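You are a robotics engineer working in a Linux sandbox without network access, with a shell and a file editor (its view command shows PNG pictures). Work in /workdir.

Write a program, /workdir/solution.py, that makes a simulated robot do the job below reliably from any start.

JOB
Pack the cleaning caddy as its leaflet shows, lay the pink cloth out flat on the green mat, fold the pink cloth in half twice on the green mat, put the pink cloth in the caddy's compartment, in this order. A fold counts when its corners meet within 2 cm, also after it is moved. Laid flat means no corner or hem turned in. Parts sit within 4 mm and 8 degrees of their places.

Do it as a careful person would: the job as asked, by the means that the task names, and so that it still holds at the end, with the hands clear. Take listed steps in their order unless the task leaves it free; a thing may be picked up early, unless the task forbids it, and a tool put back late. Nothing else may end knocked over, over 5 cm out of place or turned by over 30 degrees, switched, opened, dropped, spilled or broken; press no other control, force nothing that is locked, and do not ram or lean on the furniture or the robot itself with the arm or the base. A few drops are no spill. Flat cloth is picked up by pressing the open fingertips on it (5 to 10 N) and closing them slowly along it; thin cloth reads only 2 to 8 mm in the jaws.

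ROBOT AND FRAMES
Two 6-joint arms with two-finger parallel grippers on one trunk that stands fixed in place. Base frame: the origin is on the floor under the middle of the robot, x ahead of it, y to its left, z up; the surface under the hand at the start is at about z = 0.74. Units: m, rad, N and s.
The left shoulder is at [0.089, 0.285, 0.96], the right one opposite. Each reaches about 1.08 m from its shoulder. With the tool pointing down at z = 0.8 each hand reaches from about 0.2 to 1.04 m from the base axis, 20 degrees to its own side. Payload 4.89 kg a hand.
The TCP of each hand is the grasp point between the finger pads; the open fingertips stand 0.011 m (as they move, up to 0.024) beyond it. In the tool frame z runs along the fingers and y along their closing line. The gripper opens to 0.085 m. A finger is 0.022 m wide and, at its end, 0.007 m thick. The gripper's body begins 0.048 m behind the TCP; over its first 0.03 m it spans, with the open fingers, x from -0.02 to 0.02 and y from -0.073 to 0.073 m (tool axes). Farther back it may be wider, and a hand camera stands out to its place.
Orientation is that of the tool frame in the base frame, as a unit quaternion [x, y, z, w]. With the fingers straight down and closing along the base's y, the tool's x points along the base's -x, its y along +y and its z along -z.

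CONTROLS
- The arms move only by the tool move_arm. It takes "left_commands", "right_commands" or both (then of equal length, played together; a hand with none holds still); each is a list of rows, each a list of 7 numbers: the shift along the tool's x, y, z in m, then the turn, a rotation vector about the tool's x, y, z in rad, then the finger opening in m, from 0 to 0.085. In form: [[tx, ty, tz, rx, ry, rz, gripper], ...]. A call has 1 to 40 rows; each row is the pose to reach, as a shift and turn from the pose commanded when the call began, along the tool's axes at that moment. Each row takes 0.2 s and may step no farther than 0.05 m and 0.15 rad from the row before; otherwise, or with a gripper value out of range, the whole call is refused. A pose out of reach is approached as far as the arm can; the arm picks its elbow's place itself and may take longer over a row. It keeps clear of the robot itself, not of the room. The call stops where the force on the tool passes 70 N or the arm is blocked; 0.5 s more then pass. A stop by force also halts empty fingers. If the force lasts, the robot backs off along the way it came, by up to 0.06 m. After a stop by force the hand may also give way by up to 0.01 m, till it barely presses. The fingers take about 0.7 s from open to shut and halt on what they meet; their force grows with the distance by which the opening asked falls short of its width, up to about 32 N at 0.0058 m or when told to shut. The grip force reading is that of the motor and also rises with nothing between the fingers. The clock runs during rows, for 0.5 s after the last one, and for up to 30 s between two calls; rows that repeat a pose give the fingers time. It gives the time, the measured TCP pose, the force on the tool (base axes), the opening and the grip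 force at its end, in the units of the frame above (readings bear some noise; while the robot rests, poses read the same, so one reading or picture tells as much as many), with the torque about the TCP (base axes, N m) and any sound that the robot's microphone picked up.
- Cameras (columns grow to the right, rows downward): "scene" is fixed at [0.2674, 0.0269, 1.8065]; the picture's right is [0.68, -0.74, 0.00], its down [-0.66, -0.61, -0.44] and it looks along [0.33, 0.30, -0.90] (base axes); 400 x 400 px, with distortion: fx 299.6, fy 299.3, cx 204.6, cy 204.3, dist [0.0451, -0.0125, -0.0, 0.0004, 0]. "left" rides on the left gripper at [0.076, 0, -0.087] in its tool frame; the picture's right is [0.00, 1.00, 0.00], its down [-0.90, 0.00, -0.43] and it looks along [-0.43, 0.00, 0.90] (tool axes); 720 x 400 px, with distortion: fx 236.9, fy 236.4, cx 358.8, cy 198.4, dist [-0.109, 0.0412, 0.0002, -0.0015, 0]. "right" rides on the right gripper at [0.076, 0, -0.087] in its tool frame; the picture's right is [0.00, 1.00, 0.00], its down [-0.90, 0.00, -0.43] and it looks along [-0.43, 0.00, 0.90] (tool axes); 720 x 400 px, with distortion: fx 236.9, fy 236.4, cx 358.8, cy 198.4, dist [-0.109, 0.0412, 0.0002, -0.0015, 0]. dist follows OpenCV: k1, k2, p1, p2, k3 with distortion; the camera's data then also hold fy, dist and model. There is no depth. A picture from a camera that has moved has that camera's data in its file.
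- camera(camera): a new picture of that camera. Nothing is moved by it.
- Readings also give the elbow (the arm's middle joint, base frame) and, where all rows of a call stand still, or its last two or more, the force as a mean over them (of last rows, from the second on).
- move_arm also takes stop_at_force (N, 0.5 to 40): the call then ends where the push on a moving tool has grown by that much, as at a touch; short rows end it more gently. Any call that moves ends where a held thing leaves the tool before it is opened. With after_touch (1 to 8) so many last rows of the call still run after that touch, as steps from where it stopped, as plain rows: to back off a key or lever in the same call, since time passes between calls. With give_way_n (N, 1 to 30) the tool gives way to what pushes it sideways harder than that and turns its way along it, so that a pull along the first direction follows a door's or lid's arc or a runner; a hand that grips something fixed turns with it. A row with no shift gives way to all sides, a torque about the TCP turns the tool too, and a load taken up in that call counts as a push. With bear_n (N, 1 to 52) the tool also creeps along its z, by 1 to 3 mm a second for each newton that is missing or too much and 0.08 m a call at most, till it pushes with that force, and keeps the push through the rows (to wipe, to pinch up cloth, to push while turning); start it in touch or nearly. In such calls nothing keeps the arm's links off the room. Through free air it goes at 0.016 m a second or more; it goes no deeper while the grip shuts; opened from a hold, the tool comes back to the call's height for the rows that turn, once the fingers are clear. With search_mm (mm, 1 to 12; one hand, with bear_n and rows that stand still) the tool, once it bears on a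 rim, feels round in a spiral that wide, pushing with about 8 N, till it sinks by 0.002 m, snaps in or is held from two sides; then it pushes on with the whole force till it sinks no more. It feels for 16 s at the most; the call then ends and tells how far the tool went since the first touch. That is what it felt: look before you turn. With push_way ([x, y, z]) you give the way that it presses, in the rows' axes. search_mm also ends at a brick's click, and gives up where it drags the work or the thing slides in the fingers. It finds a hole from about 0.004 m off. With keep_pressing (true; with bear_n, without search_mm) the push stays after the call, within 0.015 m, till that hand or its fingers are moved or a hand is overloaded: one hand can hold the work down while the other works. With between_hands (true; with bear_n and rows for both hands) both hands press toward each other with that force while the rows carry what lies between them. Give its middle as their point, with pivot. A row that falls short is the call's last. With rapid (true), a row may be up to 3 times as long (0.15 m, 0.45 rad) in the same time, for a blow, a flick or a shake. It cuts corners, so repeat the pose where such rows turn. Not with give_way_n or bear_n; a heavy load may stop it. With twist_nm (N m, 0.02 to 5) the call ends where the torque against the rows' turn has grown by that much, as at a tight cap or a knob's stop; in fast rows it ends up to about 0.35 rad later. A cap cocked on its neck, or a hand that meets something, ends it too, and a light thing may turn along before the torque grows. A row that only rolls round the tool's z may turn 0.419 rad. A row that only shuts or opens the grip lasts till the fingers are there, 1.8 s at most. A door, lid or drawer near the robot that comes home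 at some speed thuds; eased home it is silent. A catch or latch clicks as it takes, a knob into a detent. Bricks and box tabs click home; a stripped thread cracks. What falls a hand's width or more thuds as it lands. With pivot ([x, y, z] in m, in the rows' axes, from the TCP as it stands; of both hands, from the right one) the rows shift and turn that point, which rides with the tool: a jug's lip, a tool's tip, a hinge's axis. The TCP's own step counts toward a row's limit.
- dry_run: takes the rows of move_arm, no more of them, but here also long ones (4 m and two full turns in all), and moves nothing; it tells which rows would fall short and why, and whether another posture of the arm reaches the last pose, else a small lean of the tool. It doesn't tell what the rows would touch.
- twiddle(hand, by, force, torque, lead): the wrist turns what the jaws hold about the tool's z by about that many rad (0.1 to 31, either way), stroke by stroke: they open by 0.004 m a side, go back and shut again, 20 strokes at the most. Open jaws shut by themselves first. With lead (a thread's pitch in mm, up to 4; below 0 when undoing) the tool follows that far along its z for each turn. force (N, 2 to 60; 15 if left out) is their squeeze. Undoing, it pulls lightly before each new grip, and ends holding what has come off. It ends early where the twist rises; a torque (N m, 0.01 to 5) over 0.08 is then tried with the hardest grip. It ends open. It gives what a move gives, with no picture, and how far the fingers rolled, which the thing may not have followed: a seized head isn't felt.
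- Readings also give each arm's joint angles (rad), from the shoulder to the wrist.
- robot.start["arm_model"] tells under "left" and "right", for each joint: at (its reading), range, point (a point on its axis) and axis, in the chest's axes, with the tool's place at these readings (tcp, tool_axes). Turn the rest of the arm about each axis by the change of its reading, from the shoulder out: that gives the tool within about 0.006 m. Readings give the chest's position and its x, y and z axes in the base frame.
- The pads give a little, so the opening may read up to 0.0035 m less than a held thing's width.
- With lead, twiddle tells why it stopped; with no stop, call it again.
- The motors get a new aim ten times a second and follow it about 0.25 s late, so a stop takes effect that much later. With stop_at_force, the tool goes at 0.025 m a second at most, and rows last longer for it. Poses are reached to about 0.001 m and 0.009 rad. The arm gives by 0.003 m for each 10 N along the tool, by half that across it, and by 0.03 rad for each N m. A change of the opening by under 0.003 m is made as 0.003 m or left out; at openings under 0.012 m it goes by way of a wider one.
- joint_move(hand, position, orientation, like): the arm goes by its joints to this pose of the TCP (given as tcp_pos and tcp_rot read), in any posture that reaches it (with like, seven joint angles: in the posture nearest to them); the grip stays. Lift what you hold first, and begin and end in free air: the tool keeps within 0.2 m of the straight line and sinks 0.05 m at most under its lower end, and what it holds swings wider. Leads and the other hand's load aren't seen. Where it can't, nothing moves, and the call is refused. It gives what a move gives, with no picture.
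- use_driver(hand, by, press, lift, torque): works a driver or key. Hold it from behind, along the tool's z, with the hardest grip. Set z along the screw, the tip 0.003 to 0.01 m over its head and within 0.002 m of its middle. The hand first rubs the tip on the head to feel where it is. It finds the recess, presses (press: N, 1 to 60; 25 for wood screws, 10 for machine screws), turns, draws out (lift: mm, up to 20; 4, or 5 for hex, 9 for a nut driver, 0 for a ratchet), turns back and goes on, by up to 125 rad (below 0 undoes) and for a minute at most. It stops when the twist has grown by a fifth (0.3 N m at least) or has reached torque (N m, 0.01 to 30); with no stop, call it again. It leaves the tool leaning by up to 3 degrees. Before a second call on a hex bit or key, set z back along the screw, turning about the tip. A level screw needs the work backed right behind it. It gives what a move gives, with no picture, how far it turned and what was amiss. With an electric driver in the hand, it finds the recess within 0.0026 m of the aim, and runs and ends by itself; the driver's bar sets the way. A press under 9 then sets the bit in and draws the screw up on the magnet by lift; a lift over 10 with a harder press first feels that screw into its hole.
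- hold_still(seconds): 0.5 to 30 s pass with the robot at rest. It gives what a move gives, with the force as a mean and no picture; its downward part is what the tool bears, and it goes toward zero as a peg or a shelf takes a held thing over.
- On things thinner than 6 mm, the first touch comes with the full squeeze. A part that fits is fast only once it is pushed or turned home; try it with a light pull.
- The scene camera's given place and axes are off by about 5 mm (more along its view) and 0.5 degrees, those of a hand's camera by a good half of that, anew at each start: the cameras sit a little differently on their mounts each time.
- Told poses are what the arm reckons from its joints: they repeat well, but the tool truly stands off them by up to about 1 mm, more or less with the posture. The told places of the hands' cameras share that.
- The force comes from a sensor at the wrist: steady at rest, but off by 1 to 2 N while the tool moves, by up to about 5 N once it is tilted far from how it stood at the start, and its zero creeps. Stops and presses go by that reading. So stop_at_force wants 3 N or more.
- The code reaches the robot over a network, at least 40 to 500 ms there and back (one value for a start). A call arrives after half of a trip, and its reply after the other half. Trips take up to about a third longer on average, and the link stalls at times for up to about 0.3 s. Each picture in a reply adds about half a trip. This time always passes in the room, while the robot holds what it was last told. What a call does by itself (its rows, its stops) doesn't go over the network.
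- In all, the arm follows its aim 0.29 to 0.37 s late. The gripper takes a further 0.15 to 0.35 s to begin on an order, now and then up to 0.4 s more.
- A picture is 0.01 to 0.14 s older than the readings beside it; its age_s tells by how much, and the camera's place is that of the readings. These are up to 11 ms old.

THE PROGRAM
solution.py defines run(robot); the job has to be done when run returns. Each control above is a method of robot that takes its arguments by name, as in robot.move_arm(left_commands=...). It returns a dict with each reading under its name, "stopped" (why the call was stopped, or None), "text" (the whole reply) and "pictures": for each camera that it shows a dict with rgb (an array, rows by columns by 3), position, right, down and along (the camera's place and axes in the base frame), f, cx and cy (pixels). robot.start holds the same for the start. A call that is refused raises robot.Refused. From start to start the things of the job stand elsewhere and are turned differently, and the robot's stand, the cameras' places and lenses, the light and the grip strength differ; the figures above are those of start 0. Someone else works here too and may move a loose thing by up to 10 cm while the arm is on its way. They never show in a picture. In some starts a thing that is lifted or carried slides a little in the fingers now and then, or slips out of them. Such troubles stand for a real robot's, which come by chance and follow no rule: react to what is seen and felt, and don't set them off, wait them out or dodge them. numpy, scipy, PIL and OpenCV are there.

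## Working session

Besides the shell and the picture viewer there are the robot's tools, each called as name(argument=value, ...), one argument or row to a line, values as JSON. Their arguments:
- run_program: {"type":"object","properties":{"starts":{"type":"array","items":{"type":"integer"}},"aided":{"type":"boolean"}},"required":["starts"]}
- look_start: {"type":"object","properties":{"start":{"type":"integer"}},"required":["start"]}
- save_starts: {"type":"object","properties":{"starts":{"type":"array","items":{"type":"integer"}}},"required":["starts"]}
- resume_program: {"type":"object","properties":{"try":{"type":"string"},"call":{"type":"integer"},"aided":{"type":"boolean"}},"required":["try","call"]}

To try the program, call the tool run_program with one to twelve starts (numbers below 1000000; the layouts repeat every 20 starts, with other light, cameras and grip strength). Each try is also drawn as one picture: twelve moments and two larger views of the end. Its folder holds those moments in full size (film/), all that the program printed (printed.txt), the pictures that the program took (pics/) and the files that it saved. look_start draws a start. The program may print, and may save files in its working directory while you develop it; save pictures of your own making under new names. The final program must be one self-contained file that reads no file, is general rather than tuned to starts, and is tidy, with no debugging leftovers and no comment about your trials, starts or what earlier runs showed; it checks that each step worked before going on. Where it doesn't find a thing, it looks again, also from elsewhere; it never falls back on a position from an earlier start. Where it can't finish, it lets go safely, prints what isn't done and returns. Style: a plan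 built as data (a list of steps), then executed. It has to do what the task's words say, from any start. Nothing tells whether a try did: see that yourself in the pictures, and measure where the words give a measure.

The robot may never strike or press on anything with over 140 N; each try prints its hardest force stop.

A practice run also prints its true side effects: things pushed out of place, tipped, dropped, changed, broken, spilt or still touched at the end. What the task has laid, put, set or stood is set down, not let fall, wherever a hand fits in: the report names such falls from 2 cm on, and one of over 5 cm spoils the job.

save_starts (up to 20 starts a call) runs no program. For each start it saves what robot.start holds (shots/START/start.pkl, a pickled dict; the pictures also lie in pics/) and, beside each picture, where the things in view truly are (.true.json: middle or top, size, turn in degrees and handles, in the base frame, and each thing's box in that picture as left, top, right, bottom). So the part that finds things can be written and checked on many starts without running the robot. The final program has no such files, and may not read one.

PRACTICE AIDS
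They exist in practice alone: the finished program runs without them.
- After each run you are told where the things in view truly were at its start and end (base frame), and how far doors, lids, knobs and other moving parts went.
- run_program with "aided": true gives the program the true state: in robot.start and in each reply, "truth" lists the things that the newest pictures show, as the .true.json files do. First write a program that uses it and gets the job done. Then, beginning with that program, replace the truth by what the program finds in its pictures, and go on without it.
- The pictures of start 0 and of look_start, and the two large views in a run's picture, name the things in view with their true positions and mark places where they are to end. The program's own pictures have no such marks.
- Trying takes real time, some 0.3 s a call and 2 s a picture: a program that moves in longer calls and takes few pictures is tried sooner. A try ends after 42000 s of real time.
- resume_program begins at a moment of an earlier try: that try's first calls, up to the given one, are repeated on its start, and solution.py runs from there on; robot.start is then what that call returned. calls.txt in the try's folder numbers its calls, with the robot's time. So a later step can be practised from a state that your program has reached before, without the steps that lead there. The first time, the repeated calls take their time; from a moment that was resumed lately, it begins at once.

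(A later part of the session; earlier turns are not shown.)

```bash
cd /workdir; cat dev/g_pack.py; cat dev/k_plan.py
```

```text
# ---------------------------------------------------------------- packing

Grasp = namedtuple('Grasp', 'position turn goal end_turn opening rise')
YAWS = np.radians(np.arange(-150, 151, 10))


def holds(item, shape, grip, pitch, depth):
    """The hand's poses (yaws, positions, turns) at the item: pitched against its axis, the fingertips `depth` past it."""
    slant, way = np.arccos(shape.axis[2]), angle_of(shape.axis)
    yaws = YAWS if abs(shape.axis[2]) > 0.98 else wrap(way + np.array([0, np.pi]))
    turns = Rot.from_rotvec(slant * np.cross(UP, at(heading(way), 0))) * Rot.concatenate([down(yaw, pitch) for yaw in yaws])
    return yaws, shape.foot + shape.axis * grip - turns.apply(UP) * (tip_reach(2 * item.radius) - depth), turns


def choose_grasp(bench, item, goal, needed):
    """The grip that leaves the most room, at least the `needed`, both where the item is and at its goal; or None."""
    shape, opening = bench.room.things[item.name], 2 * item.radius + 0.014
    slants = np.arccos([shape.axis[2], goal.axis[2]])
    if slants[1] > 0.9:
        grips, pitches = item.height * np.array([0.5, 0.35, 0.65]), np.outer([1.57, 1.25, 1.9, 0.9, 2.2, 2.4], [1, -1]).ravel()
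    elif slants[0] > 0.9:
        grips, pitches = np.subtract(item.grips, 0.02), (0.7, 0.8, 0.95, 0.55, -0.8, -0.95, -1.1)
    else:
        grips, pitches = np.subtract(item.grips, 0.02), (0, -0.2, -0.35, -0.5, -0.65, -0.8, 0.2, 0.35, 0.5)
    best = (-np.inf, None)
    for deepest, grip, pitch in itertools.product((0.02, 0.007) if slants[0] > 0.3 else (0.02,), grips, pitches):
        leans = np.abs(slants - abs(pitch))
        if leans.max() > 1.12:
            continue
        depth = min([deepest] + [(item.radius - 0.002 - 0.011 * np.sin(lean)) / np.cos(lean) for lean in leans[slants > 0.9]])
        ends = [holds(item, place, grip + depth * (slants[1] < 0.9), pitch, depth) for place in (shape, goal)]
        gaps = [np.min([room_for(bench.rig, bench.room, 'left', positions + z * UP, turns, width, skip=[item.name])
                        for z in (0, 0.14)], axis=0).clip(max=0.012) for (_, positions, turns), width in zip(ends, (opening, opening - 0.006))]
        (yaws, positions, turns), (end_yaws, _, end_turns) = ends
        score = (np.minimum(gaps[0][:, None], gaps[1]) + 0.3 * (gaps[0][:, None] + gaps[1]) - 0.0006 * np.abs(yaws[:, None] - end_yaws)
                 - 0.0001 * np.abs(end_yaws) - 0.003 * leans[1] - 0.6 * (0.02 - deepest))
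        score[(gaps[0][:, None] < needed) | (gaps[1] < (-0.01 if slants[1] < 0.9 else -0.002))] = -np.inf
        (i, j), rise = np.unravel_index(np.argmax(score), score.shape), (item.height - grip + 0.05 - depth) * UP
        if score[i, j] > best[0]:
            best = score[i, j], Grasp(positions[i], turns[int(i)], goal, end_turns[int(j)], opening, rise)
        if best[0] > 0.0185:
            break
    return best[1]


def hover_over(bench, grasp):
    travel(bench.rig, bench.room, 'left', grasp.position + grasp.rise, grasp.turn, grasp.opening, sink=grasp.rise[2])


def reach_round(bench, item, grasp):
    """Lowers the open fingers round the item. Tells whether they got there and it is seen between them."""
    rig = bench.rig
    rig.go('left', grasp.position + grasp.rise - 0.015 * UP, grasp.turn)
    if not rig.go('left', grasp.position, grasp.turn, step=0.005, stop_at_force=8):
        view = bench.look()
        log('   between', round(agreement(view, item, bench.room.things[item.name]), 2))
        if bench.hidden(view, item.name) or agreement(view, item, bench.room.things[item.name]) > 0.5:
            return True
    rig.go('left', grasp.position + grasp.rise, grasp.turn, step=0.025)
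    return False


def approach(bench, item):
    """Brings the open fingers round the standing item, following it if it has been moved, and returns the grasp."""
    things = bench.room.things
    for _ in range(3):
        if item.name not in things and bench.find_items([item.name]):
            break
        grasp, planned = choose_grasp(bench, item, bench.seat_of(item), -0.01), things[item.name].foot
        if grasp is None:
            break
        hover_over(bench, grasp)
        if item.name not in bench.note_items(bench.look()):
            del things[item.name]
            continue
        shift = things[item.name].foot - planned
        grasp = grasp._replace(position=grasp.position + shift)
        if np.linalg.norm(shift) < 0.007 and reach_round(bench, item, grasp):
            return grasp
    raise Trouble('could not get the fingers round the %s' % item.name)


class Held:
    """An item in the left hand."""

    def __init__(self, rig, item, shape):
        self.rig, self.item, self.width = rig, item, rig.width('left')
        to_tool = rig.turn('left').inv()
        self.foot = to_tool.apply(shape.foot - rig.position('left')) * [1, 0, 1]
        heights = np.linspace(0.6 * item.radius, item.height - item.radius, 4)
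        self.balls = self.foot + heights[:, None] * to_tool.apply(shape.axis), np.full(4, item.radius)

    def foot_z(self):
        return (self.rig.position('left') + self.rig.turn('left').apply(self.foot))[2]

    def tcp_for(self, xy, z, turn):
        return at(xy, z) - turn.apply(self.foot)

    def check(self):
        if abs(self.rig.width('left') - self.width) > 0.0035:
            raise Trouble('the %s has slipped from the fingers' % self.item.name)


def push_into_well(bench, held, turn):
    """Lowers the item into its well, feeling for it where it meets the rim. Tells whether it went home."""
    rig, aim = bench.rig, bench.caddy.place(held.item.well)
    for attempt in range(4):
        rig.go('left', held.tcp_for(aim, Caddy.RIM_Z + 0.008, turn), turn, step=0.02)
        free = rig.force('left')
        if attempt == 3:
            rig.fingers(['left'], [rig.grip['left']] * 3, bear_n=12, search_mm=9, push_way=turn.inv().apply(-UP).tolist())
        else:
            rig.go('left', held.tcp_for(aim, Caddy.FLOOR_Z - 0.003, turn), turn, step=0.004, stop_at_force=8)
        if held.foot_z() > Caddy.FLOOR_Z + 0.003:
            rig.go('left', rig.position('left') - 0.003 * UP, rest=2)
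            if (rig.force('left') - free)[2] < 3:
                rig.go('left', rig.position('left') - (held.foot_z() - Caddy.FLOOR_Z + 0.003) * UP, step=0.004, stop_at_force=10)
        held.check()
        if held.foot_z() < Caddy.FLOOR_Z + 0.01:
            return True
        aim = aim + 0.0015 * unit((rig.force('left') - free)[:2])
    return False


def take(bench, item, grasp):
    """Grips the item that is between the fingers and lifts it."""
    rig, stood = bench.rig, bench.room.things.pop(item.name)
    rig.fingers(['left'], [2 * item.radius - 0.007])
    if abs(rig.width('left') - 2 * item.radius + 0.002) > (0.005 if stood.axis[2] > 0.9 else 0.0065):
        rig.fingers(['left'], [grasp.opening])
        rig.go('left', grasp.position + grasp.rise, step=0.025)
        raise Trouble('the fingers have missed the %s' % item.name)
    held = Held(rig, item, stood)
    rig.go('left', grasp.position + 0.05 * UP, step=0.025)
    note_lifted(bench, item, held, grasp)
    held.check()
    return held


def put_in_well(bench, item, grasp):
    """Takes the item that is between the fingers, carries it to its well and pushes it home."""
    rig, room, held = bench.rig, bench.room, take(bench, item, grasp)

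    def hover(z):
        position = held.tcp_for(bench.caddy.place(item.well), z, grasp.end_turn)
        travel(rig, room, 'left', position, grasp.end_turn, load=held.balls, sink=z - Caddy.FLOOR_Z)
        held.check()

    hover(MAT_Z + 0.14)
    if not bench.note_caddy(bench.look()):
        if not any(bench.note_caddy(view) for view in bench.views(bench.caddy.middle, [((-0.03, 0.0), 1.0, 0.0, 0.0)], held.balls)):
            bench.find_caddy(held.balls)
        hover(MAT_Z + 0.14)
    seated = push_into_well(bench, held, grasp.end_turn)
    if not seated:
        rig.go('left', rig.position('left') + 0.05 * UP, step=0.025)
        travel(rig, room, 'left', grasp.position + 0.03 * UP, grasp.turn, load=held.balls)
        rig.go('left', grasp.position - 0.004 * UP, step=0.004, stop_at_force=4)
    rig.fingers(['left'], [grasp.opening - 0.006])
    rig.go('left', rig.position('left') + grasp.rise, step=0.025)
    if not seated:
        raise Trouble('the %s does not go into its well' % item.name)
    seat = bench.seat_of(item)
    fit, shape = refit(bench.look(), item, seat, 0.002)
    log('   seated check', item.name, round(fit, 2), ((shape.foot - seat.foot) * 1000).round(1))
    if fit < 0.4 or np.linalg.norm(shape.foot - seat.foot) > 0.012:
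        raise Trouble('the %s is not seen in its well' % item.name)


def resting_places(bench, item):
    """The item lying in the middle of the empty compartment, the handiest way round first."""
    middle = at(bench.caddy.place(Caddy.COMPARTMENT), Caddy.FLOOR_Z + item.radius)
    return [shape_of(item, middle - axis * item.height / 2, axis) for axis in (at(heading(angle), 0) for angle in (-2.4, -0.8, 2.4))]


def lay_ready(bench, item, grasp):
    """Takes the item that is between the fingers and lays it down where it can be gripped for its well."""
    rig, held = bench.rig, take(bench, item, grasp)
    position = held.tcp_for(grasp.goal.foot, grasp.goal.foot[2], grasp.end_turn)
    travel(rig, bench.room, 'left', position + 0.05 * UP, grasp.end_turn, load=held.balls, sink=0.05)
    held.check()
    rig.go('left', position - 0.004 * UP, step=0.005, stop_at_force=4)
    rig.fingers(['left'], [grasp.opening])
    rig.go('left', position + 0.08 * UP, step=0.025)


def rake(bench, item):
    """Rolls a lying item out from where the fingers cannot get round it."""
    rig, room, shape, plans = bench.rig, bench.room, bench.room.things[item.name], []
    across = unit(np.cross(UP, shape.axis))

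    def freedom(way):
        path = shape.middle + np.linspace(0.01, 0.05, 5)[:, None] * way
        gaps = [thing.distance(path).min() for name, thing in room.things.items() if name != item.name]
        return min(*gaps, path[:, 0].min() - bench.corner[0], 0.8 * item.radius) - 0.003 * way[1]

    way = max((across, -across), key=freedom)
    yaws = wrap(angle_of(shape.axis) + np.arange(4) * np.pi / 2)
    turns = Rot.concatenate([Rot.from_rotvec(lean * at(heading(angle), 0)) * down(yaw)
                             for lean, angle in ((0, 0), (0.4, 0), (0.4, -0.8), (0.7, 0), (0.7, -0.8)) for yaw in yaws])
    for behind, along in itertools.product(np.linspace(item.radius + 0.009, 0, 5), (0, -0.25, 0.25)):
        tip = shape.middle + along * item.height * shape.axis - behind * way + UP * np.sqrt(max(item.radius ** 2 - max(behind - 0.007, 0) ** 2, 0))
        positions = tip - turns.apply(UP) * tip_reach(0)
        gaps = np.min([room_for(rig, room, 'left', positions + shift, turns, 0.0, skip=[item.name])
                       for shift in (0.06 * UP, 0, 0.04 * way)], axis=0)
        scores = 10 * np.minimum(gaps + 0.003, 0) + behind - 0.01 * abs(along) - 0.0002 * np.arange(len(gaps))
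        plans.append((scores.max(), positions[np.argmax(scores)], turns[int(np.argmax(scores))], behind))
    score, position, turn, behind = max(plans, key=lambda plan: plan[0])
    log('   RAKE', round(score, 3), round(behind, 4), way.round(2))
    if score < -0.06:
        raise Trouble('no room to get at the %s' % item.name)
    travel(rig, room, 'left', position + 0.06 * UP, turn, 0.0, sink=0.06)
    rig.go('left', position + 0.015 * UP, step=0.02)
    rig.go('left', position - 0.004 * UP, step=0.003, stop_at_force=3)
    rig.go('left', rig.position('left') + (0.018 + behind) * way, step=0.003, stop_at_force=10)
    rig.go('left', rig.position('left') + 0.07 * UP, step=0.025)


def hover_over_fallen(bench, item, goals):
    """Takes the hand over the item, for the first of these goals that a grasp can serve. Returns that grasp, or None."""
    needed = -0.01 if bench.room.things[item.name].axis[2] > 0.97 else -0.002
    for grasp in filter(None, (choose_grasp(bench, item, goal, needed) for goal in goals)):
        try:
            hover_over(bench, grasp)
        except NoWay:
            continue
        return grasp
    return None


def retrieve(bench, item):
    """Packs an item that may have fallen anywhere, even into its well; it is first moved if it lies badly for that."""
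    for _ in range(6):
        bench.find_caddy()
        bench.find_fallen(item)
        shape, seat = bench.room.things[item.name], bench.seat_of(item)
        if shape.axis[2] > 0.97 and np.linalg.norm(shape.foot - seat.foot) < 0.006:
            return
        grasp = hover_over_fallen(bench, item, [seat] + resting_places(bench, item))
        log('   RETRIEVE', 'rake' if not grasp else 'direct' if grasp.goal is seat else 'relay')
        if grasp and reach_round(bench, item, grasp):
            if grasp.goal is seat:
                return put_in_well(bench, item, grasp)
            lay_ready(bench, item, grasp)
        elif abs(shape.axis[2]) < 0.9:
            rake(bench, item)
    raise Trouble('the %s cannot be gripped for its well' % item.name)


def pack(bench, item):
    if item.name not in bench.tried:
        bench.tried.add(item.name)
        put_in_well(bench, item, approach(bench, item))
    else:
        retrieve(bench, item)
    bench.packed.add(item.name)
    bench.room.things[item.name] = bench.seat_of(item)


# ---------------------------------------------------------------- the job

# `again` names the step to go back to after a failure; `tries` is how often the step may fail.
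Step = namedtuple('Step', 'name routine arguments again tries')
LAY_FLAT = 'lay the cloth out flat'
PLAN = [
    Step('find the mat, the caddy and the items', survey, (), None, 3),
    *[Step('pack the ' + item.name, pack, (item,), None, 4) for item in ITEMS],
    Step('find room for the cloth', find_zone, (), None, 2),
    Step(LAY_FLAT, lay_flat, (), None, 3),
    Step('fold the cloth in half', fold_once, (), LAY_FLAT, 4),
    Step('fold the cloth in half again', fold_again, (), LAY_FLAT, 4),
    Step('put the cloth in the compartment', stow, (), LAY_FLAT, 4),
]


def free_hands(bench):
    """Sets down what the hands still hold and takes them clear."""
    rig = bench.rig
    if bench.zone:
        bench.let_go_at = lay_down(bench)
    elif bench.room:
        if rig.grip['left'] < rig.width('left') - 0.002:
            rig.go('left', at(rig.position('left'), MAT_Z + 0.03), step=0.005, stop_at_force=5)
        rig.fingers(['left'], [min(rig.width('left') + 0.012, OPEN)])
        rig.follow({'left': [raised(rig, 'left', 0.95)]})


def execute(bench, plan):
    """Works through the plan. Returns the steps that are not done."""
    names, failures, index = [step.name for step in plan], dict.fromkeys(plan, 0), 0
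    while index < len(plan):
        step = plan[index]
        log('==', step.name)
        try:
            step.routine(bench, *step.arguments)
            index += 1
        except (Trouble, bench.rig.robot.Refused) as trouble:
            print('Could not %s: %s.' % (step.name, trouble))
            log('TROUBLE', trouble)
            free_hands(bench)
            failures[step] += 1
            index = names.index(step.again or step.name)
            if failures[step] == step.tries:
                break
    return plan[index:]


def run(robot):
    bench = Bench(Rig(robot))
    left = execute(bench, PLAN)
    if bench.zone:
        bench.rig.follow({hand: [raised(bench.rig, hand), aside(bench, hand)] for hand in HANDS})
    print('Not done: %s.' % '; '.join(step.name for step in left) if left else 'Done.')
```

```bash
cd /workdir; cat dev/i_cloth.py
```

```text
# ---------------------------------------------------------------- handling the cloth

Spot = namedtuple('Spot', 'xy out flip opening lean', defaults=[0.0])
Spot.yaw = property(lambda spot: wrap(angle_of(spot.out) + spot.flip))
Spot.turn = property(lambda spot: Rot.from_rotvec(spot.lean * np.cross(UP, at(spot.out, 0))) * down(spot.yaw))
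Release = namedtuple('Release', 'xy belief')

# The last stations of a laying: the hand comes down backward, so that the held tip lands outward.
LANDING = ((-0.016, 0.024, 0),) * 2 + ((0, 0.005, 0),)

# Then the fingers, bearing on the cloth, open its ridge and take up the slack: their opening, and how far they have drawn.
SMOOTHING = [(0, 0)] * 3 + [(opening, 0) for opening in np.arange(0.012, 0.045, 0.004)] + [(0.044, drawn) for drawn in (0, 0.008, 0.016, 0.024, 0.024)]

# How often the cloth is looked at and worked on before the step counts as failed.
ROUNDS = 16


class Zone:
    """The free part of the mat, in which the cloth is worked."""

    def __init__(self, front, back, right, left):
        self.front, self.back, self.right, self.left = front, back, right, left
        self.middle = np.array([front + 0.18, (right + left) / 2])


def tip_pose(rig, hand, tip, turn, opening=0.0):
    """The way point that has the fingertips at `tip`, with the tool leaned outward as far as the reach needs."""
    out = unit(at(tip[:2] - rig.arms[hand].points[0, :2], 0))
    turns = Rot.from_rotvec(np.arange(0, 0.9, 0.06)[:, None] * np.cross(out, UP)) * turn
    positions = tip - turns.apply(UP) * tip_reach(opening)
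    best = int(np.argmax(rig.arms[hand].solve(positions + 0.008 * out, turns)[1]))
    return positions[best], turns[best], opening


def tip_of(rig, hand):
    return rig.position(hand) + rig.turn(hand).apply(UP) * tip_reach(rig.width(hand))


def leeway(bench, ways, out_of_reach=-1.0, transit=True):
    """The least gap, to the room or between the arms, along these ways and, with `transit`, on the way to them."""
    rig = bench.rig
    count = len(next(iter(ways.values())))
    ways = {hand: ways.get(hand, [(rig.position(hand), None, None)] * count) for hand in HANDS}
    first = 1 if transit else len(rig.trace({hand: way[:1] for hand, way in ways.items()}, step=0.04, spin=0.2)['left']) - 1
    balls, gaps = [], []
    for hand, way in rig.trace(ways, step=0.04, spin=0.2).items():
        centres, radii, reached = body_balls(rig, hand, np.array([p for p, _, _ in way[first:]]),
                                             Rot.concatenate([r for _, r, _ in way[first:]]), 0.04)
        balls.append((centres, radii + 0.024 * (np.arange(-len(radii), 0) == WRIST_BALL)))
        gaps.append(min(bench.room.clearance(centres, radii).min() + 0.008, np.inf if reached.all() else out_of_reach))
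    (left, left_radii), (right, right_radii) = balls
    return min(*gaps, (np.linalg.norm(left[:, :, None] - right[:, None], axis=-1) - left_radii[:, None] - right_radii).min())


def wrist_allows(hand, *yaws):
    return all(-2.9 < SIDE[hand] * yaw < 2.45 for yaw in yaws)


def aside(bench, hand):
    """Where a hand waits, out of the other's way and view."""
    zone = bench.zone
    return at((min(zone.front - 0.04, 0.42), zone.left + 0.22 if hand == 'left' else zone.right - 0.1), 1.06), down(), OPEN


def raised(rig, hand, z=0.9):
    """The way point over the hand: away from the other hand if that is near, and drawn in as far as the reach needs."""
    apart = at(rig.position(hand) - rig.position(OTHER[hand]), 0)
    above = at(rig.position(hand), max(rig.position(hand)[2], z)) + unit(apart) * max(0.11 - np.linalg.norm(apart) / 2, 0)
    places = above + np.arange(0, 0.1, 0.02)[:, None] * unit(at(rig.arms[hand].points[0] - above, 0))
    return places[np.argmax(rig.arms[hand].solve(places, rig.turn(hand))[1])], None, None


def part_hands(bench, ways):
    """Raises both hands and leads them along these ways: at once, one after the other, or by way of their waiting places."""
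    rig = bench.rig
    up = {hand: raised(rig, hand, 0.87) for hand in HANDS}
    detours = [dict(left=[], right=[])] + [{first: ways[first][:1], OTHER[first]: [up[OTHER[first]]]} for first in HANDS]
    detours += [{first: [aside(bench, first)] * 2, second: [up[second], aside(bench, second)]} for first, second in OTHER.items()]
    options = []
    for detour in detours:
        option = {hand: [up[hand]] + detour[hand] + ways[hand] for hand in HANDS}
        options.append((leeway(bench, option, 0.0) - 0.001 * len(options), option))
        if options[-1][0] > 0.002:
            break
    log('   part', [round(float(o[0]), 3) for o in options])
    stopped = rig.follow(max(options, key=lambda option: option[0])[1])
    if stopped:
        raise Trouble(stopped)


def see_cloth(bench, above=None, height=0.3, z=MAT_Z + 0.003, yaw=0.0):
    """The cloth's whole outline: from straight `above` a point if one is given, else from over the zone."""
    rig, zone = bench.rig, bench.zone
    eyes = [] if above is None else [(above, height, down(yaw, -0.15))]
    eyes += [(zone.middle + shift, 0.46, down()) for shift in ((-0.07, 0), (0.05, 0), (-0.15, 0), (-0.07, 0.22), (-0.07, -0.15))]
    for xy, rise, turn in eyes:
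        tcp = at(xy, MAT_Z + rise) - turn.apply(CAMERA)
        part_hands(bench, {'left': [tip_pose(rig, 'left', tcp + turn.apply(UP) * tip_reach(OPEN), turn, OPEN)], 'right': [aside(bench, 'right')]})
        bench.view = bench.look()
        outline = spot_cloth(bench.view, z)
        record(bench, outline)
        if outline and outline.whole:
            return outline
    raise Trouble('the cloth is not to be seen whole')


def find_zone(bench):
    """Measures the free stretch of mat beside the caddy."""
    front, left = bench.corner[0], bench.caddy.place(Caddy.HALF * [[-1, -1], [1, -1]])[:, 1].min()
    back = min(bench.room.boards_x, front + 0.41)
    bench.zone = Zone(front, back, left - 0.46, left)
    see_cloth(bench)
    bench.zone = Zone(front, back, np.clip(free_width(bench.view, front, left), left - 0.5, left - 0.36), left)
    log('zone', vars(bench.zone))


def pinch_ways(bench, spots):
    """Way points down to just over the cloth; a hand that has no spot goes aside."""
    ways = {hand: [aside(bench, hand)] * 3 for hand in HANDS}
    for hand, spot in spots.items():
        ways[hand] = [(at(spot.xy - [back, 0], MAT_Z + rise + 0.011 * spot.lean) - spot.turn.apply(UP) * tip_reach(spot.opening), spot.turn, spot.opening)
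                      for back, rise in ((0.03, 0.1), (0, 0.04), (0, 0.007))]
    return ways


def holding(rig, hands=HANDS, least=0.0012):
    return [hand for hand in hands if rig.grip[hand] == 0 and least < rig.width(hand) < 0.016]


def let_go(rig, hands, opening=0.04):
    rig.fingers(hands, [opening])
    rig.follow({hand: [(rig.position(hand) - 0.07 * rig.turn(hand).apply(UP), None, None)] for hand in hands})


def lift_off(rig, hands):
    rig.follow({hand: [(rig.position(hand) + rise * UP, None, None) for rise in (0.002, 0.005, 0.025)] for hand in hands})


def pinch(bench, spots, force=7, least=0.00215):
    """Pinches the cloth up at these spots; a hand that gets no firm hold tries again a little farther in."""
    rig, empty = bench.rig, dict(spots)
    bench.spots = spots
    stopped = rig.follow(pinch_ways(bench, spots))
    for attempt in range(4):
        if stopped:
            break
        rig.send({hand: [[0, 0, 0, 0, 0, 0, opening] for opening in [spot.opening] * 2 + list(np.linspace(spot.opening, 0.012, 4)) + [0, 0]]
                  for hand, spot in empty.items()}, bear_n=force)
        note_pinch(bench, empty, attempt)
        empty = {hand: spot._replace(xy=spot.xy - 0.004 * spot.out, opening=spot.opening + 0.005)
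                 for hand, spot in empty.items() if not holding(rig, [hand], least)}
        if not empty:
            return
        rig.fingers(list(empty), [0.015])
        rig.follow({hand: [(rig.position(hand) + 0.025 * UP, None, None)] for hand in empty})
        stopped = rig.follow({hand: pinch_ways(bench, empty)[hand][1:] for hand in empty}, rest=2)
    let_go(rig, list(spots))
    raise Trouble('the fingers have missed the cloth')


def carry(rig, ways, **options):
    """Moves the hands that hold the cloth, and checks that they still hold it."""
    stopped = rig.follow(ways, **options)
    if len(holding(rig, ways)) < len(ways):
        raise Trouble('the cloth has slipped from the fingers')
    if stopped and 'stop_at_force' not in options:
        raise Trouble(stopped)


def laying_way(rig, hand, end, way, turn, stations):
    """Way points along `way` to `end`; each station tells how far back and how high the fingertips are, and how the tool leans."""
    axis = np.cross(UP, at(way, 0))
    return [tip_pose(rig, hand, at(end - back * way, MAT_Z + rise), Rot.from_rotvec(lean * axis) * turn)
            for back, rise, lean in stations]


def dragging(length, run):
    """Stations that sweep the lower end of a cloth, hanging `length` low, back along the mat and draw the rest out after it."""
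    return (run, length + 0.025, 0), (run - 0.1, length - 0.035, 0), *LANDING


def trail(bench, hand):
    """Lets the cloth hang from the hand that holds it and trails it out across the zone. Returns where it was let go."""
    rig, zone, plans = bench.rig, bench.zone, []
    ends = np.array([[zone.front + 0.07, zone.left], [zone.back - 0.05, zone.right + 0.08]])
    here, yaw_now = tip_of(rig, hand), yaw_of(rig.turn(hand))
    for start, end in (ends, ends[::-1]):
        yaw = wrap(angle_of(end - start) + bench.spots[hand].flip)
        way = [tip_pose(rig, hand, at(here + share * (at(zone.middle, 0) - here), max(here[2], MAT_Z + rise)),
                        down(yaw_now + share * (yaw - yaw_now))) for share, rise in ((0, 0.05), (0.9, 0.37))]
        way += laying_way(rig, hand, end, unit(end - start), down(yaw), dragging(0.375, np.linalg.norm(end - start)))
        gap = leeway(bench, {hand: way, OTHER[hand]: [aside(bench, OTHER[hand])] * len(way)})
        plans.append((min(gap, 0.005) + wrist_allows(hand, yaw) - 0.001 * abs(yaw - yaw_now), way, end))
    _, way, end = max(plans, key=lambda plan: plan[0])
    log('   lanes', [round(p[0], 4) for p in plans])
    carry(rig, {hand: way[:3]}, step=0.04, rest=5)
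    note_hang(bench, [hand])
    carry(rig, {hand: way[3:]}, step=0.03)
    show(bench, 'laid')
    let_go(rig, [hand])
    return {hand: end}


def lay_down(bench):
    """Frees the hands after a mishap; what one still holds of the cloth is trailed out. Returns where that was let go."""
    rig = bench.rig
    kept = holding(rig)[:1]
    free = [hand for hand in HANDS if hand not in kept]
    rig.fingers(free, [0.04])
    rig.follow({hand: [raised(rig, hand), aside(bench, hand)] for hand in free})
    try:
        return trail(bench, *kept) if kept else {}
    except Trouble:
        let_go(rig, kept)
        return {}


# ---------------------------------------------------------------- laying the cloth flat

def spot_at(tip, flip, toward):
    """Where and how to pinch the cloth at a tip of its outline.

    A square corner is pinched so that the ridge runs along the weave, beside the hem that leads more nearly `toward` a point.
    """
    if not np.radians(68) < tip.angle < np.radians(112):
        return Spot(tip.xy - np.interp(np.degrees(tip.angle), [50, 140], [0.026, 0.02]) * tip.out, tip.out, flip, 0.04)
    side = np.copysign(1, cross2(toward - tip.xy, tip.out))
    hem = angle_of(-tip.out) + side * tip.angle / 2
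    along = 0.018 + max(0.035 / np.tan(tip.angle), -0.003)
    return Spot(tip.xy + along * heading(hem) + 0.028 * heading(hem - side * np.pi / 2), -heading(hem), flip, 0.04)


def plan_pick(bench, tip):
    """The spot at which one hand can best pinch the cloth by this tip, or None."""
    plans = []
    for hand, flip in itertools.product(HANDS, (0, np.pi)):
        spots = {hand: spot_at(tip, flip, bench.zone.middle)}
        if wrist_allows(hand, spots[hand].yaw):
            gap = leeway(bench, pinch_ways(bench, spots))
            if gap > 0:
                plans.append((min(gap, 0.01) - 0.002 * abs(spots[hand].yaw), spots))
    return max(plans, key=lambda plan: plan[0])[1:] if plans else None


def pick_and_trail(bench, spots):
    pinch(bench, spots)
    return trail(bench, *spots)


def plan_spread(bench, outline, first, second, turn_over):
    """How both hands can lift the cloth by these two tips and turn it to face the robot, or None."""
    rig, zone, plans = bench.rig, bench.zone, []
    for tips in (dict(zip(HANDS, pair)) for pair in ((first, second), (second, first))):
        places = {hand: spot_at(tips[hand], 0, tips[OTHER[hand]].xy).xy for hand in HANDS}
        chord, middle = places['left'] - places['right'], (places['left'] + places['right']) / 2
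        swing, span = wrap(np.pi / 2 - angle_of(chord)), max(np.linalg.norm(chord) - 0.03, 0.17)
        face = np.sign(cross2(chord, outline.middle - middle))
        way = -face if turn_over else face
        if abs(swing) > 2.0:
            continue
        for flips in itertools.product((0, np.pi), repeat=2):
            spots = {hand: spot_at(tips[hand], flip, tips[OTHER[hand]].xy) for hand, flip in zip(HANDS, flips)}
            yaws = {hand: spots[hand].yaw + swing + wrap(SIDE[hand] * (2 - face) * np.pi / 4 - angle_of(tips[hand].out) - swing)
                    for hand in HANDS}
            if not all(wrist_allows(hand, spots[hand].yaw, yaws[hand]) for hand in HANDS):
                continue
            ways, lift = pinch_ways(bench, spots), {hand: [] for hand in HANDS}
            for hand, (share, rise) in itertools.product(HANDS, ((0, 0.05), (0.25, 0.15), (0.6, 0.26), (1, 0.33))):
                xy = (middle + share * (zone.middle - [0.03 * way, 0] - middle)
                      + SIDE[hand] * heading(angle_of(chord) + share * swing) * (span + (0.02 if not share else 0)) / 2)
                lift[hand].append(tip_pose(rig, hand, at(xy, MAT_Z + rise), down(spots[hand].yaw + share * (yaws[hand] - spots[hand].yaw))))
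            gap = leeway(bench, {hand: ways[hand] + lift[hand] for hand in HANDS})
            if gap > 0:
                effort = abs(swing) - 2 * face + 0.5 * sum(abs(spots[hand].yaw) + abs(yaws[hand]) for hand in HANDS)
                plans.append((min(gap, 0.01) - 0.002 * effort, spots, lift, yaws, way))
    return max(plans, key=lambda plan: plan[0])[1:] if plans else None


def spread(bench, spots, lift, yaws, way):
    """Holds the cloth up taut between both hands and draws it out on the mat. Returns where it was let go.

    Going forward it is drawn up over the bench's front edge, which turns out whatever is tucked under.
    """
    rig, zone = bench.rig, bench.zone
    pinch(bench, spots)
    carry(rig, lift, step=0.04)
    carry(rig, {hand: [(np.array([x, zone.middle[1] + SIDE[hand] * 0.185, z]), None, None)]
                for hand in HANDS for x, _, z in [rig.position(hand)]}, step=0.0025, stop_at_force=4)
    span = np.linalg.norm(tip_of(rig, 'left') - tip_of(rig, 'right'))
    log('   span %.3f way %d' % (span, way))
    if span > 0.35:
        raise Trouble('the hands hold opposite corners')
    if way > 0:
        end, stations = zone.front + 0.245, ((0.315, 0.27, 0), (0.315, 0.11, 0), (0.21, 0.06, 0), *LANDING)
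    else:
        end = zone.front + 0.09
        stations = dragging(np.interp(span, [0.27, 0.3], [0.25, 0.235]), zone.back + 0.04 - end)
    ends, ahead = {hand: np.array([end, zone.middle[1] + SIDE[hand] * (span / 2 - 0.003)]) for hand in HANDS}, np.array([way, 0])
    lay = {hand: laying_way(rig, hand, ends[hand], ahead, down(yaws[hand]), stations) for hand in HANDS}
    log('   lay leeway %.4f' % leeway(bench, lay))
    carry(rig, {hand: lay[hand][:1] for hand in HANDS}, step=0.025, rest=5)
    note_hang(bench, spots)
    carry(rig, {hand: lay[hand][1:] for hand in HANDS}, step=0.03)
    show(bench, 'laid')
    rig.follow({hand: [tip_pose(rig, hand, at(ends[hand] + (opening / 2 + drawn) * ahead, MAT_Z + 0.005), down(yaws[hand]), opening)
                       for opening, drawn in SMOOTHING] for hand in HANDS}, bear_n=4)
    lift_off(rig, HANDS)
    return {hand: xy + 0.05 * ahead for hand, xy in ends.items()}


def plan_shove(bench, outline):
    """How one hand can press on the middle of a cloth that lies off the middle of the zone, or None."""
    if np.linalg.norm(outline.middle - bench.zone.middle) > 0.06:
        return plan_pick(bench, Tip(outline.middle + [0.01, 0], heading(0), np.pi))
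    return None


def shove(bench, spots):
    """Slides the cloth to the middle of the zone under the fingertips."""
    rig, (hand,) = bench.rig, spots
    ways = pinch_ways(bench, spots)
    rig.follow({each: way[:2] for each, way in ways.items()})
    rig.go(hand, ways[hand][2][0] - 0.006 * UP, step=0.005, stop_at_force=3)
    rig.go(hand, at(bench.zone.middle - [0.03, 0], rig.position(hand)[2]), step=0.02, bear_n=5)
    let_go(rig, [hand])
    return {}


def short_lines(outline):
    """The lines of the weave, along the hems and midway between them, that fall short: their ends and what they lack."""
    frame, _ = outline.frame()
    lines = []
    for a, b, c, d in (frame, np.roll(frame, 1, 0)):
        ends = [np.array([outline.nearest(a + share * (d - a)), outline.nearest(b + share * (c - b))]) for share in (0.5, 0.11, 0.89)]
        lacks = [CLOTH - np.linalg.norm(first - second) for first, second in ends]
        lines += [line for line, least in zip(zip(ends, lacks), [0.004] + [max(lacks[0], 0) + 0.004] * 2) if line[1] > least]
    return lines


def cut_corners(outline):
    """The corners that are turned in: where the outline ends there, the direction out and the depth that is missing."""
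    frame, _ = outline.frame()
    outs = [unit(corner - outline.middle) for corner in frame]
    depths = [((corner - outline.line) @ out).min() for corner, out in zip(frame, outs)]
    log('   corner depths', (1000 * np.array(depths)).round(1))
    return [(corner - depth * out, out, depth) for corner, out, depth in zip(frame, outs, depths) if depth > 0.006]


def stroke(bench, ends, lack):
    """Draws the rucks out of a line of the cloth, under the fingers of both hands; the tools lean apart if they need room."""
    rig, out, plans = bench.rig, unit(ends[0] - ends[1]), []
    for lean, yaw, sides in itertools.product((0.0, 0.35), (0.0, 1.57), ((1, -1), (-1, 1))):
        ways, drawn = {}, {}
        for hand, side in zip(HANDS, sides):
            turn = Rot.from_euler('x', -SIDE[hand] * lean) * down(-SIDE[hand] * yaw)
            poses = [tip_pose(rig, hand, at(ends.mean(0) + side * out * length / 2, MAT_Z + rise), turn, 0.016) for length, rise in
                     [(CLOTH - lack - 0.075, rise) for rise in (0.09, 0.04, 0.009 + 0.02 * lean)] + [(CLOTH - 0.061, 0.009 + 0.02 * lean)]]
            ways[hand], drawn[hand] = poses[:3], poses[2:3] * 4 + poses[3:] * 2
        gap = min(leeway(bench, {hand: ways[hand] + drawn[hand] for hand in HANDS}, transit=False), 0.012)
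        plans.append((gap - 0.004 * lean - 0.001 * abs(yaw - 1.57 * abs(out[0])), ways, drawn))
    gap, ways, drawn = max(plans, key=lambda plan: plan[0])
    log('   stroke lack %.3f gap %.3f' % (lack, gap), ends.round(3).tolist())
    if gap > 0:
        part_hands(bench, ways)
        rig.follow(drawn, step=0.008, bear_n=4)
        lift_off(rig, HANDS)
        show(bench, 'stroked')


def best_hand(bench, out, stations, lean=0.0):
    """The hand that can best lead its fingers, parted along `out`, through these (place, height, opening), and its way."""
    plans = []
    for hand, side in itertools.product(HANDS, (1, -1)):
        yaw = wrap(angle_of(out) + side * np.pi / 2)
        turn = Rot.from_rotvec(lean * np.cross(UP, at(out, 0))) * down(yaw)
        way = [(at(xy, MAT_Z + rise) - turn.apply(UP) * tip_reach(opening), turn, opening) for xy, rise, opening in stations]
        if wrist_allows(hand, yaw):
            gap = leeway(bench, {hand: way, OTHER[hand]: [aside(bench, OTHER[hand])] * len(way)}, transit=False)
            plans.append((min(gap, 0.005) - 0.001 * abs(yaw), hand, way))
    gap, hand, way = max(plans, key=lambda plan: plan[0])
    log('   best hand', hand, 'gap %.3f' % gap, out.round(2))
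    return (hand, way) if gap > -0.005 else (None, None)


def brush(bench, edge, out, depth):
    """Turns out what lies turned in on top at this edge: one finger pins the cloth while the other sweeps outward."""
    rig, pin = bench.rig, edge - out * (depth + 0.028)
    openings = np.arange(0.012, min(1.7 * depth + 0.045, 0.08), 0.005)
    stations = [(0.1, openings[0]), (0.04, openings[0])] + [(0.009, opening) for opening in openings]
    log('   brush depth %.3f' % depth, edge.round(3))
    hand, way = best_hand(bench, out, [(pin + out * opening / 2, rise, opening) for rise, opening in stations], -0.02)
    if hand:
        part_hands(bench, {hand: way[:3], OTHER[hand]: [aside(bench, OTHER[hand])] * 3})
        rig.follow({hand: way[2:3] * 2 + [pose for pose in way[2:] + way[-1:] for _ in range(2)]}, bear_n=5)
        show(bench, 'worked')
        lift_off(rig, [hand])


def touch_up(bench, outline, touches, stubborn):
    """Works on a cloth that is nearly flat without lifting it. Tells whether there was such work.

    Short lines are stroked. Corners that stay turned in are brushed: small ones at once, large ones if they are `stubborn`.
    """
    lines, corners, share = short_lines(outline), cut_corners(outline), outline.area / CLOTH ** 2
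    large = any(depth > 0.016 for _, _, depth in corners)
    may_stroke = lines and share > 0.9 and not large and touches.count(stroke) < 2
    may_brush = corners and (stubborn if large else share > 0.93) and brush not in touches
    if not may_stroke and not may_brush:
        return False
    routine, jobs = (brush, corners) if may_brush and (touches or not may_stroke) else (stroke, lines)
    log('   MOVE', routine.__name__, len(jobs))
    touches.append(routine)
    for job in jobs:
        try:
            routine(bench, *job)
        except Trouble as trouble:
            log('TROUBLE', trouble)
            lay_down(bench)
    return True


def shortfalls(corners):
    """For each corner, by how much its distances to the other three fall short of the flat cloth's."""
    return sum(np.maximum(full - np.linalg.norm(corners - np.roll(corners, k, 0), axis=1), 0) for k, full in ((1, CLOTH), (2, DIAGONAL), (3, CLOTH)))


def flatness(outline):
    """By how much the outline misses that of the flat cloth, at its worst."""
    frame, stray = outline.frame()
    sides = np.linalg.norm(frame - np.roll(frame, 1, 0), axis=1)
    log('   flat? sides', sides.round(3), 'stray %.3f area %.3f' % (stray, outline.area / CLOTH ** 2), shortfalls(outline.corners()).round(3))
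    return max(1.25 * stray, np.abs(sides - CLOTH).max(), CLOTH - outline.area / CLOTH)


def corner_beliefs(outline, tips, releases):
    """How surely each tip is one of the cloth's own corners: by its shape, and by how the cloth last hung."""
    places, angles = np.array([tip.xy for tip in tips]), np.degrees([tip.angle for tip in tips])
    beliefs = np.interp(np.linalg.norm(places - outline.middle, axis=1), [0.08, 0.17], [0.4, 0.75])
    if outline.area > 0.78 * CLOTH ** 2:
        corners = outline.corners()
        lacks = shortfalls(corners)
        distances = np.linalg.norm(places[:, None] - corners, axis=-1)
        beliefs = np.interp(lacks - lacks.min(), [0, 0.08], [0.95, 0.45])[distances.argmin(1)] * np.where(distances.min(1) < 0.025, 1, 0.2)
        for release in releases:
            beliefs[np.linalg.norm(places - release.xy, axis=1) < 0.06] *= 0.6 + 0.4 * release.belief
    elif releases:
        offsets, single = places - releases[0].xy, len(releases) == 1
        drops = np.linalg.norm(offsets, axis=1) if single else np.abs(cross2(unit(releases[1].xy - releases[0].xy), offsets))
        beliefs += np.interp(drops.max() - drops, [0.025, 0.06], [1, 0]) * np.interp(drops, [0.17, 0.24], [0, 1]) * (0.95 - beliefs)
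        for release in releases:
            near = np.linalg.norm(places - release.xy, axis=1) < 0.05
            beliefs[near] = np.interp(drops.max(), [0.3, 0.345], [0.2, 0.9]) if single else 0.3 + 0.45 * release.belief
    return beliefs * np.interp(angles, [55, 80, 96, 106, 125, 150], [0.85, 1, 1, 0.5, 0.15, 0])


def spread_worth(outline, first, second, belief, other_belief):
    """The chance of a gain from lifting the cloth by a believed corner and a second point of the outline."""
    chord, share = second.xy - first.xy, outline.area / CLOTH ** 2
    span = np.linalg.norm(chord)
    longest = outline.line[np.argmax(np.linalg.norm(outline.line - first.xy, axis=1))] - first.xy
    diagonal = unit(longest) if np.linalg.norm(longest) > 0.34 else -first.out
    slant, other_slant = np.degrees(np.arccos(np.clip([unit(chord) @ diagonal, unit(chord) @ second.out], -1, 1)))
    neighbour = (other_belief * np.interp(span, [0.245, 0.278, 0.305, 0.32], [0, 1, 1, 0]) * np.interp(share, [0.45, 0.62], [0.4, 1])
                 * np.interp([slant, other_slant], [15, 33, 57, 75], [0, 1, 1, 0]).prod())
    flank = (np.interp(span, [0.18, 0.25, 0.325, 0.35], [0, 0.55, 0.55, 0]) * np.interp(slant, [5, 16, 35, 55, 70], [0, 0.8, 1, 1, 0])
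             * np.interp(np.degrees(second.angle), [140, 175], [1, 0.9]) * np.interp(np.linalg.norm(longest), [0.3, 0.345], [0.4, 1])
             * np.interp(share, [0.6, 0.75], [1, 0.6]) * np.interp(np.linalg.norm(longest - chord), [0.05, 0.09], [0, 1]))
    if 0.42 < share < 0.55 and slant > 40 and np.linalg.norm(longest) > 0.38:
        return 0.0
    backward = abs(angle_of(first.xy + chord / 2 - outline.middle)) > 1.95
    return belief * max(neighbour, flank) * (0.6 if backward and share > 0.78 else 1)


def next_move(bench, outline, releases, afresh, turn_over):
    """The most promising move that the arms can make: its routine, its plan and the belief in each hand's tip."""
    tips = outline.tips()
    beliefs = corner_beliefs(outline, tips, releases)
    anchor = releases[0].xy if len(releases) == 1 else outline.middle
    remoteness = np.array([np.linalg.norm(tip.xy - anchor) for tip in tips])
    choices = [(0.17 + 0.1 * beliefs[i] - 0.4 * (remoteness.max() - remoteness[i]) - 0.01 * tip.angle, (i,)) for i, tip in enumerate(tips)]
    if not afresh:
        choices += [(spread_worth(outline, tips[i], tips[j], beliefs[i], beliefs[j]), (i, j))
                    for i, j in itertools.permutations(range(len(tips)), 2)]
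    for rank, (worth, taken) in enumerate(sorted(choices, reverse=True)):
        chosen = [tips[i] for i in taken]
        plan = plan_pick(bench, *chosen) if len(taken) == 1 else plan_spread(bench, outline, *chosen, turn_over)
        if plan:
            note_choice(bench, tips, beliefs, taken, worth)
            held = {hand: beliefs[min(taken, key=lambda i: np.linalg.norm(tips[i].xy - spot.xy))] for hand, spot in plan[0].items()}
            return (pick_and_trail if len(taken) == 1 else spread), plan, held
        log('   no way for', taken, round(worth, 2))
        plan = plan_shove(bench, outline) if rank == (6 if outline.area > 0.78 * CLOTH ** 2 else 0) else None
        if plan:
            return shove, plan, {}
    raise Trouble('no part of the cloth is within reach')


def lay_flat(bench):
    """Lifts and lays the cloth till it lies flat: what hangs lowest is a corner, and two neighbouring corners open it.

    A corner that neither hanging nor brushing opens is caught underneath; the cloth is then turned over to bring it on top.
    """
    releases, touches, stubborn, turned = [Release(xy, 0.5) for xy in bench.let_go_at.values()], [], False, False
    idle, best = (4, CLOTH ** 2) if bench.folds and not releases else (0, 0.0)
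    bench.folds, bench.let_go_at = 0, {}
    for _ in range(ROUNDS):
        outline = bench.cloth = see_cloth(bench)
        nearly = outline.area > 0.76 * CLOTH ** 2 and outline.frame()[1] < 0.05
        if nearly and outline.area > 0.93 * CLOTH ** 2:
            outline = bench.cloth = see_cloth(bench, outline.middle + [0.015, 0], 0.34)
        if flatness(outline) < 0.007 + 0.0015 * len(touches):
            return
        if nearly and touch_up(bench, outline, touches, stubborn):
            continue
        stubborn = nearly and bool(cut_corners(outline))
        turned = stubborn and brush in touches and not turned
        idle = 0 if outline.area > best + 0.004 else idle + 1
        best = max(best, outline.area)
        routine, plan, held = next_move(bench, outline, releases, idle >= (2 if best < 0.7 * CLOTH ** 2 else 6), turned)
        log('   MOVE', routine.__name__ + ' OVER' * bool(turned))
        try:
            places = routine(bench, *plan)
        except Trouble as trouble:
            log('TROUBLE', trouble)
            places = lay_down(bench)
        releases, touches = [Release(xy, 0 if turned else held.get(hand, 0.5)) for hand, xy in places.items()], []
        if len(places) < 2:
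            best = 0.0
    raise Trouble('the cloth does not come to lie flat')
```

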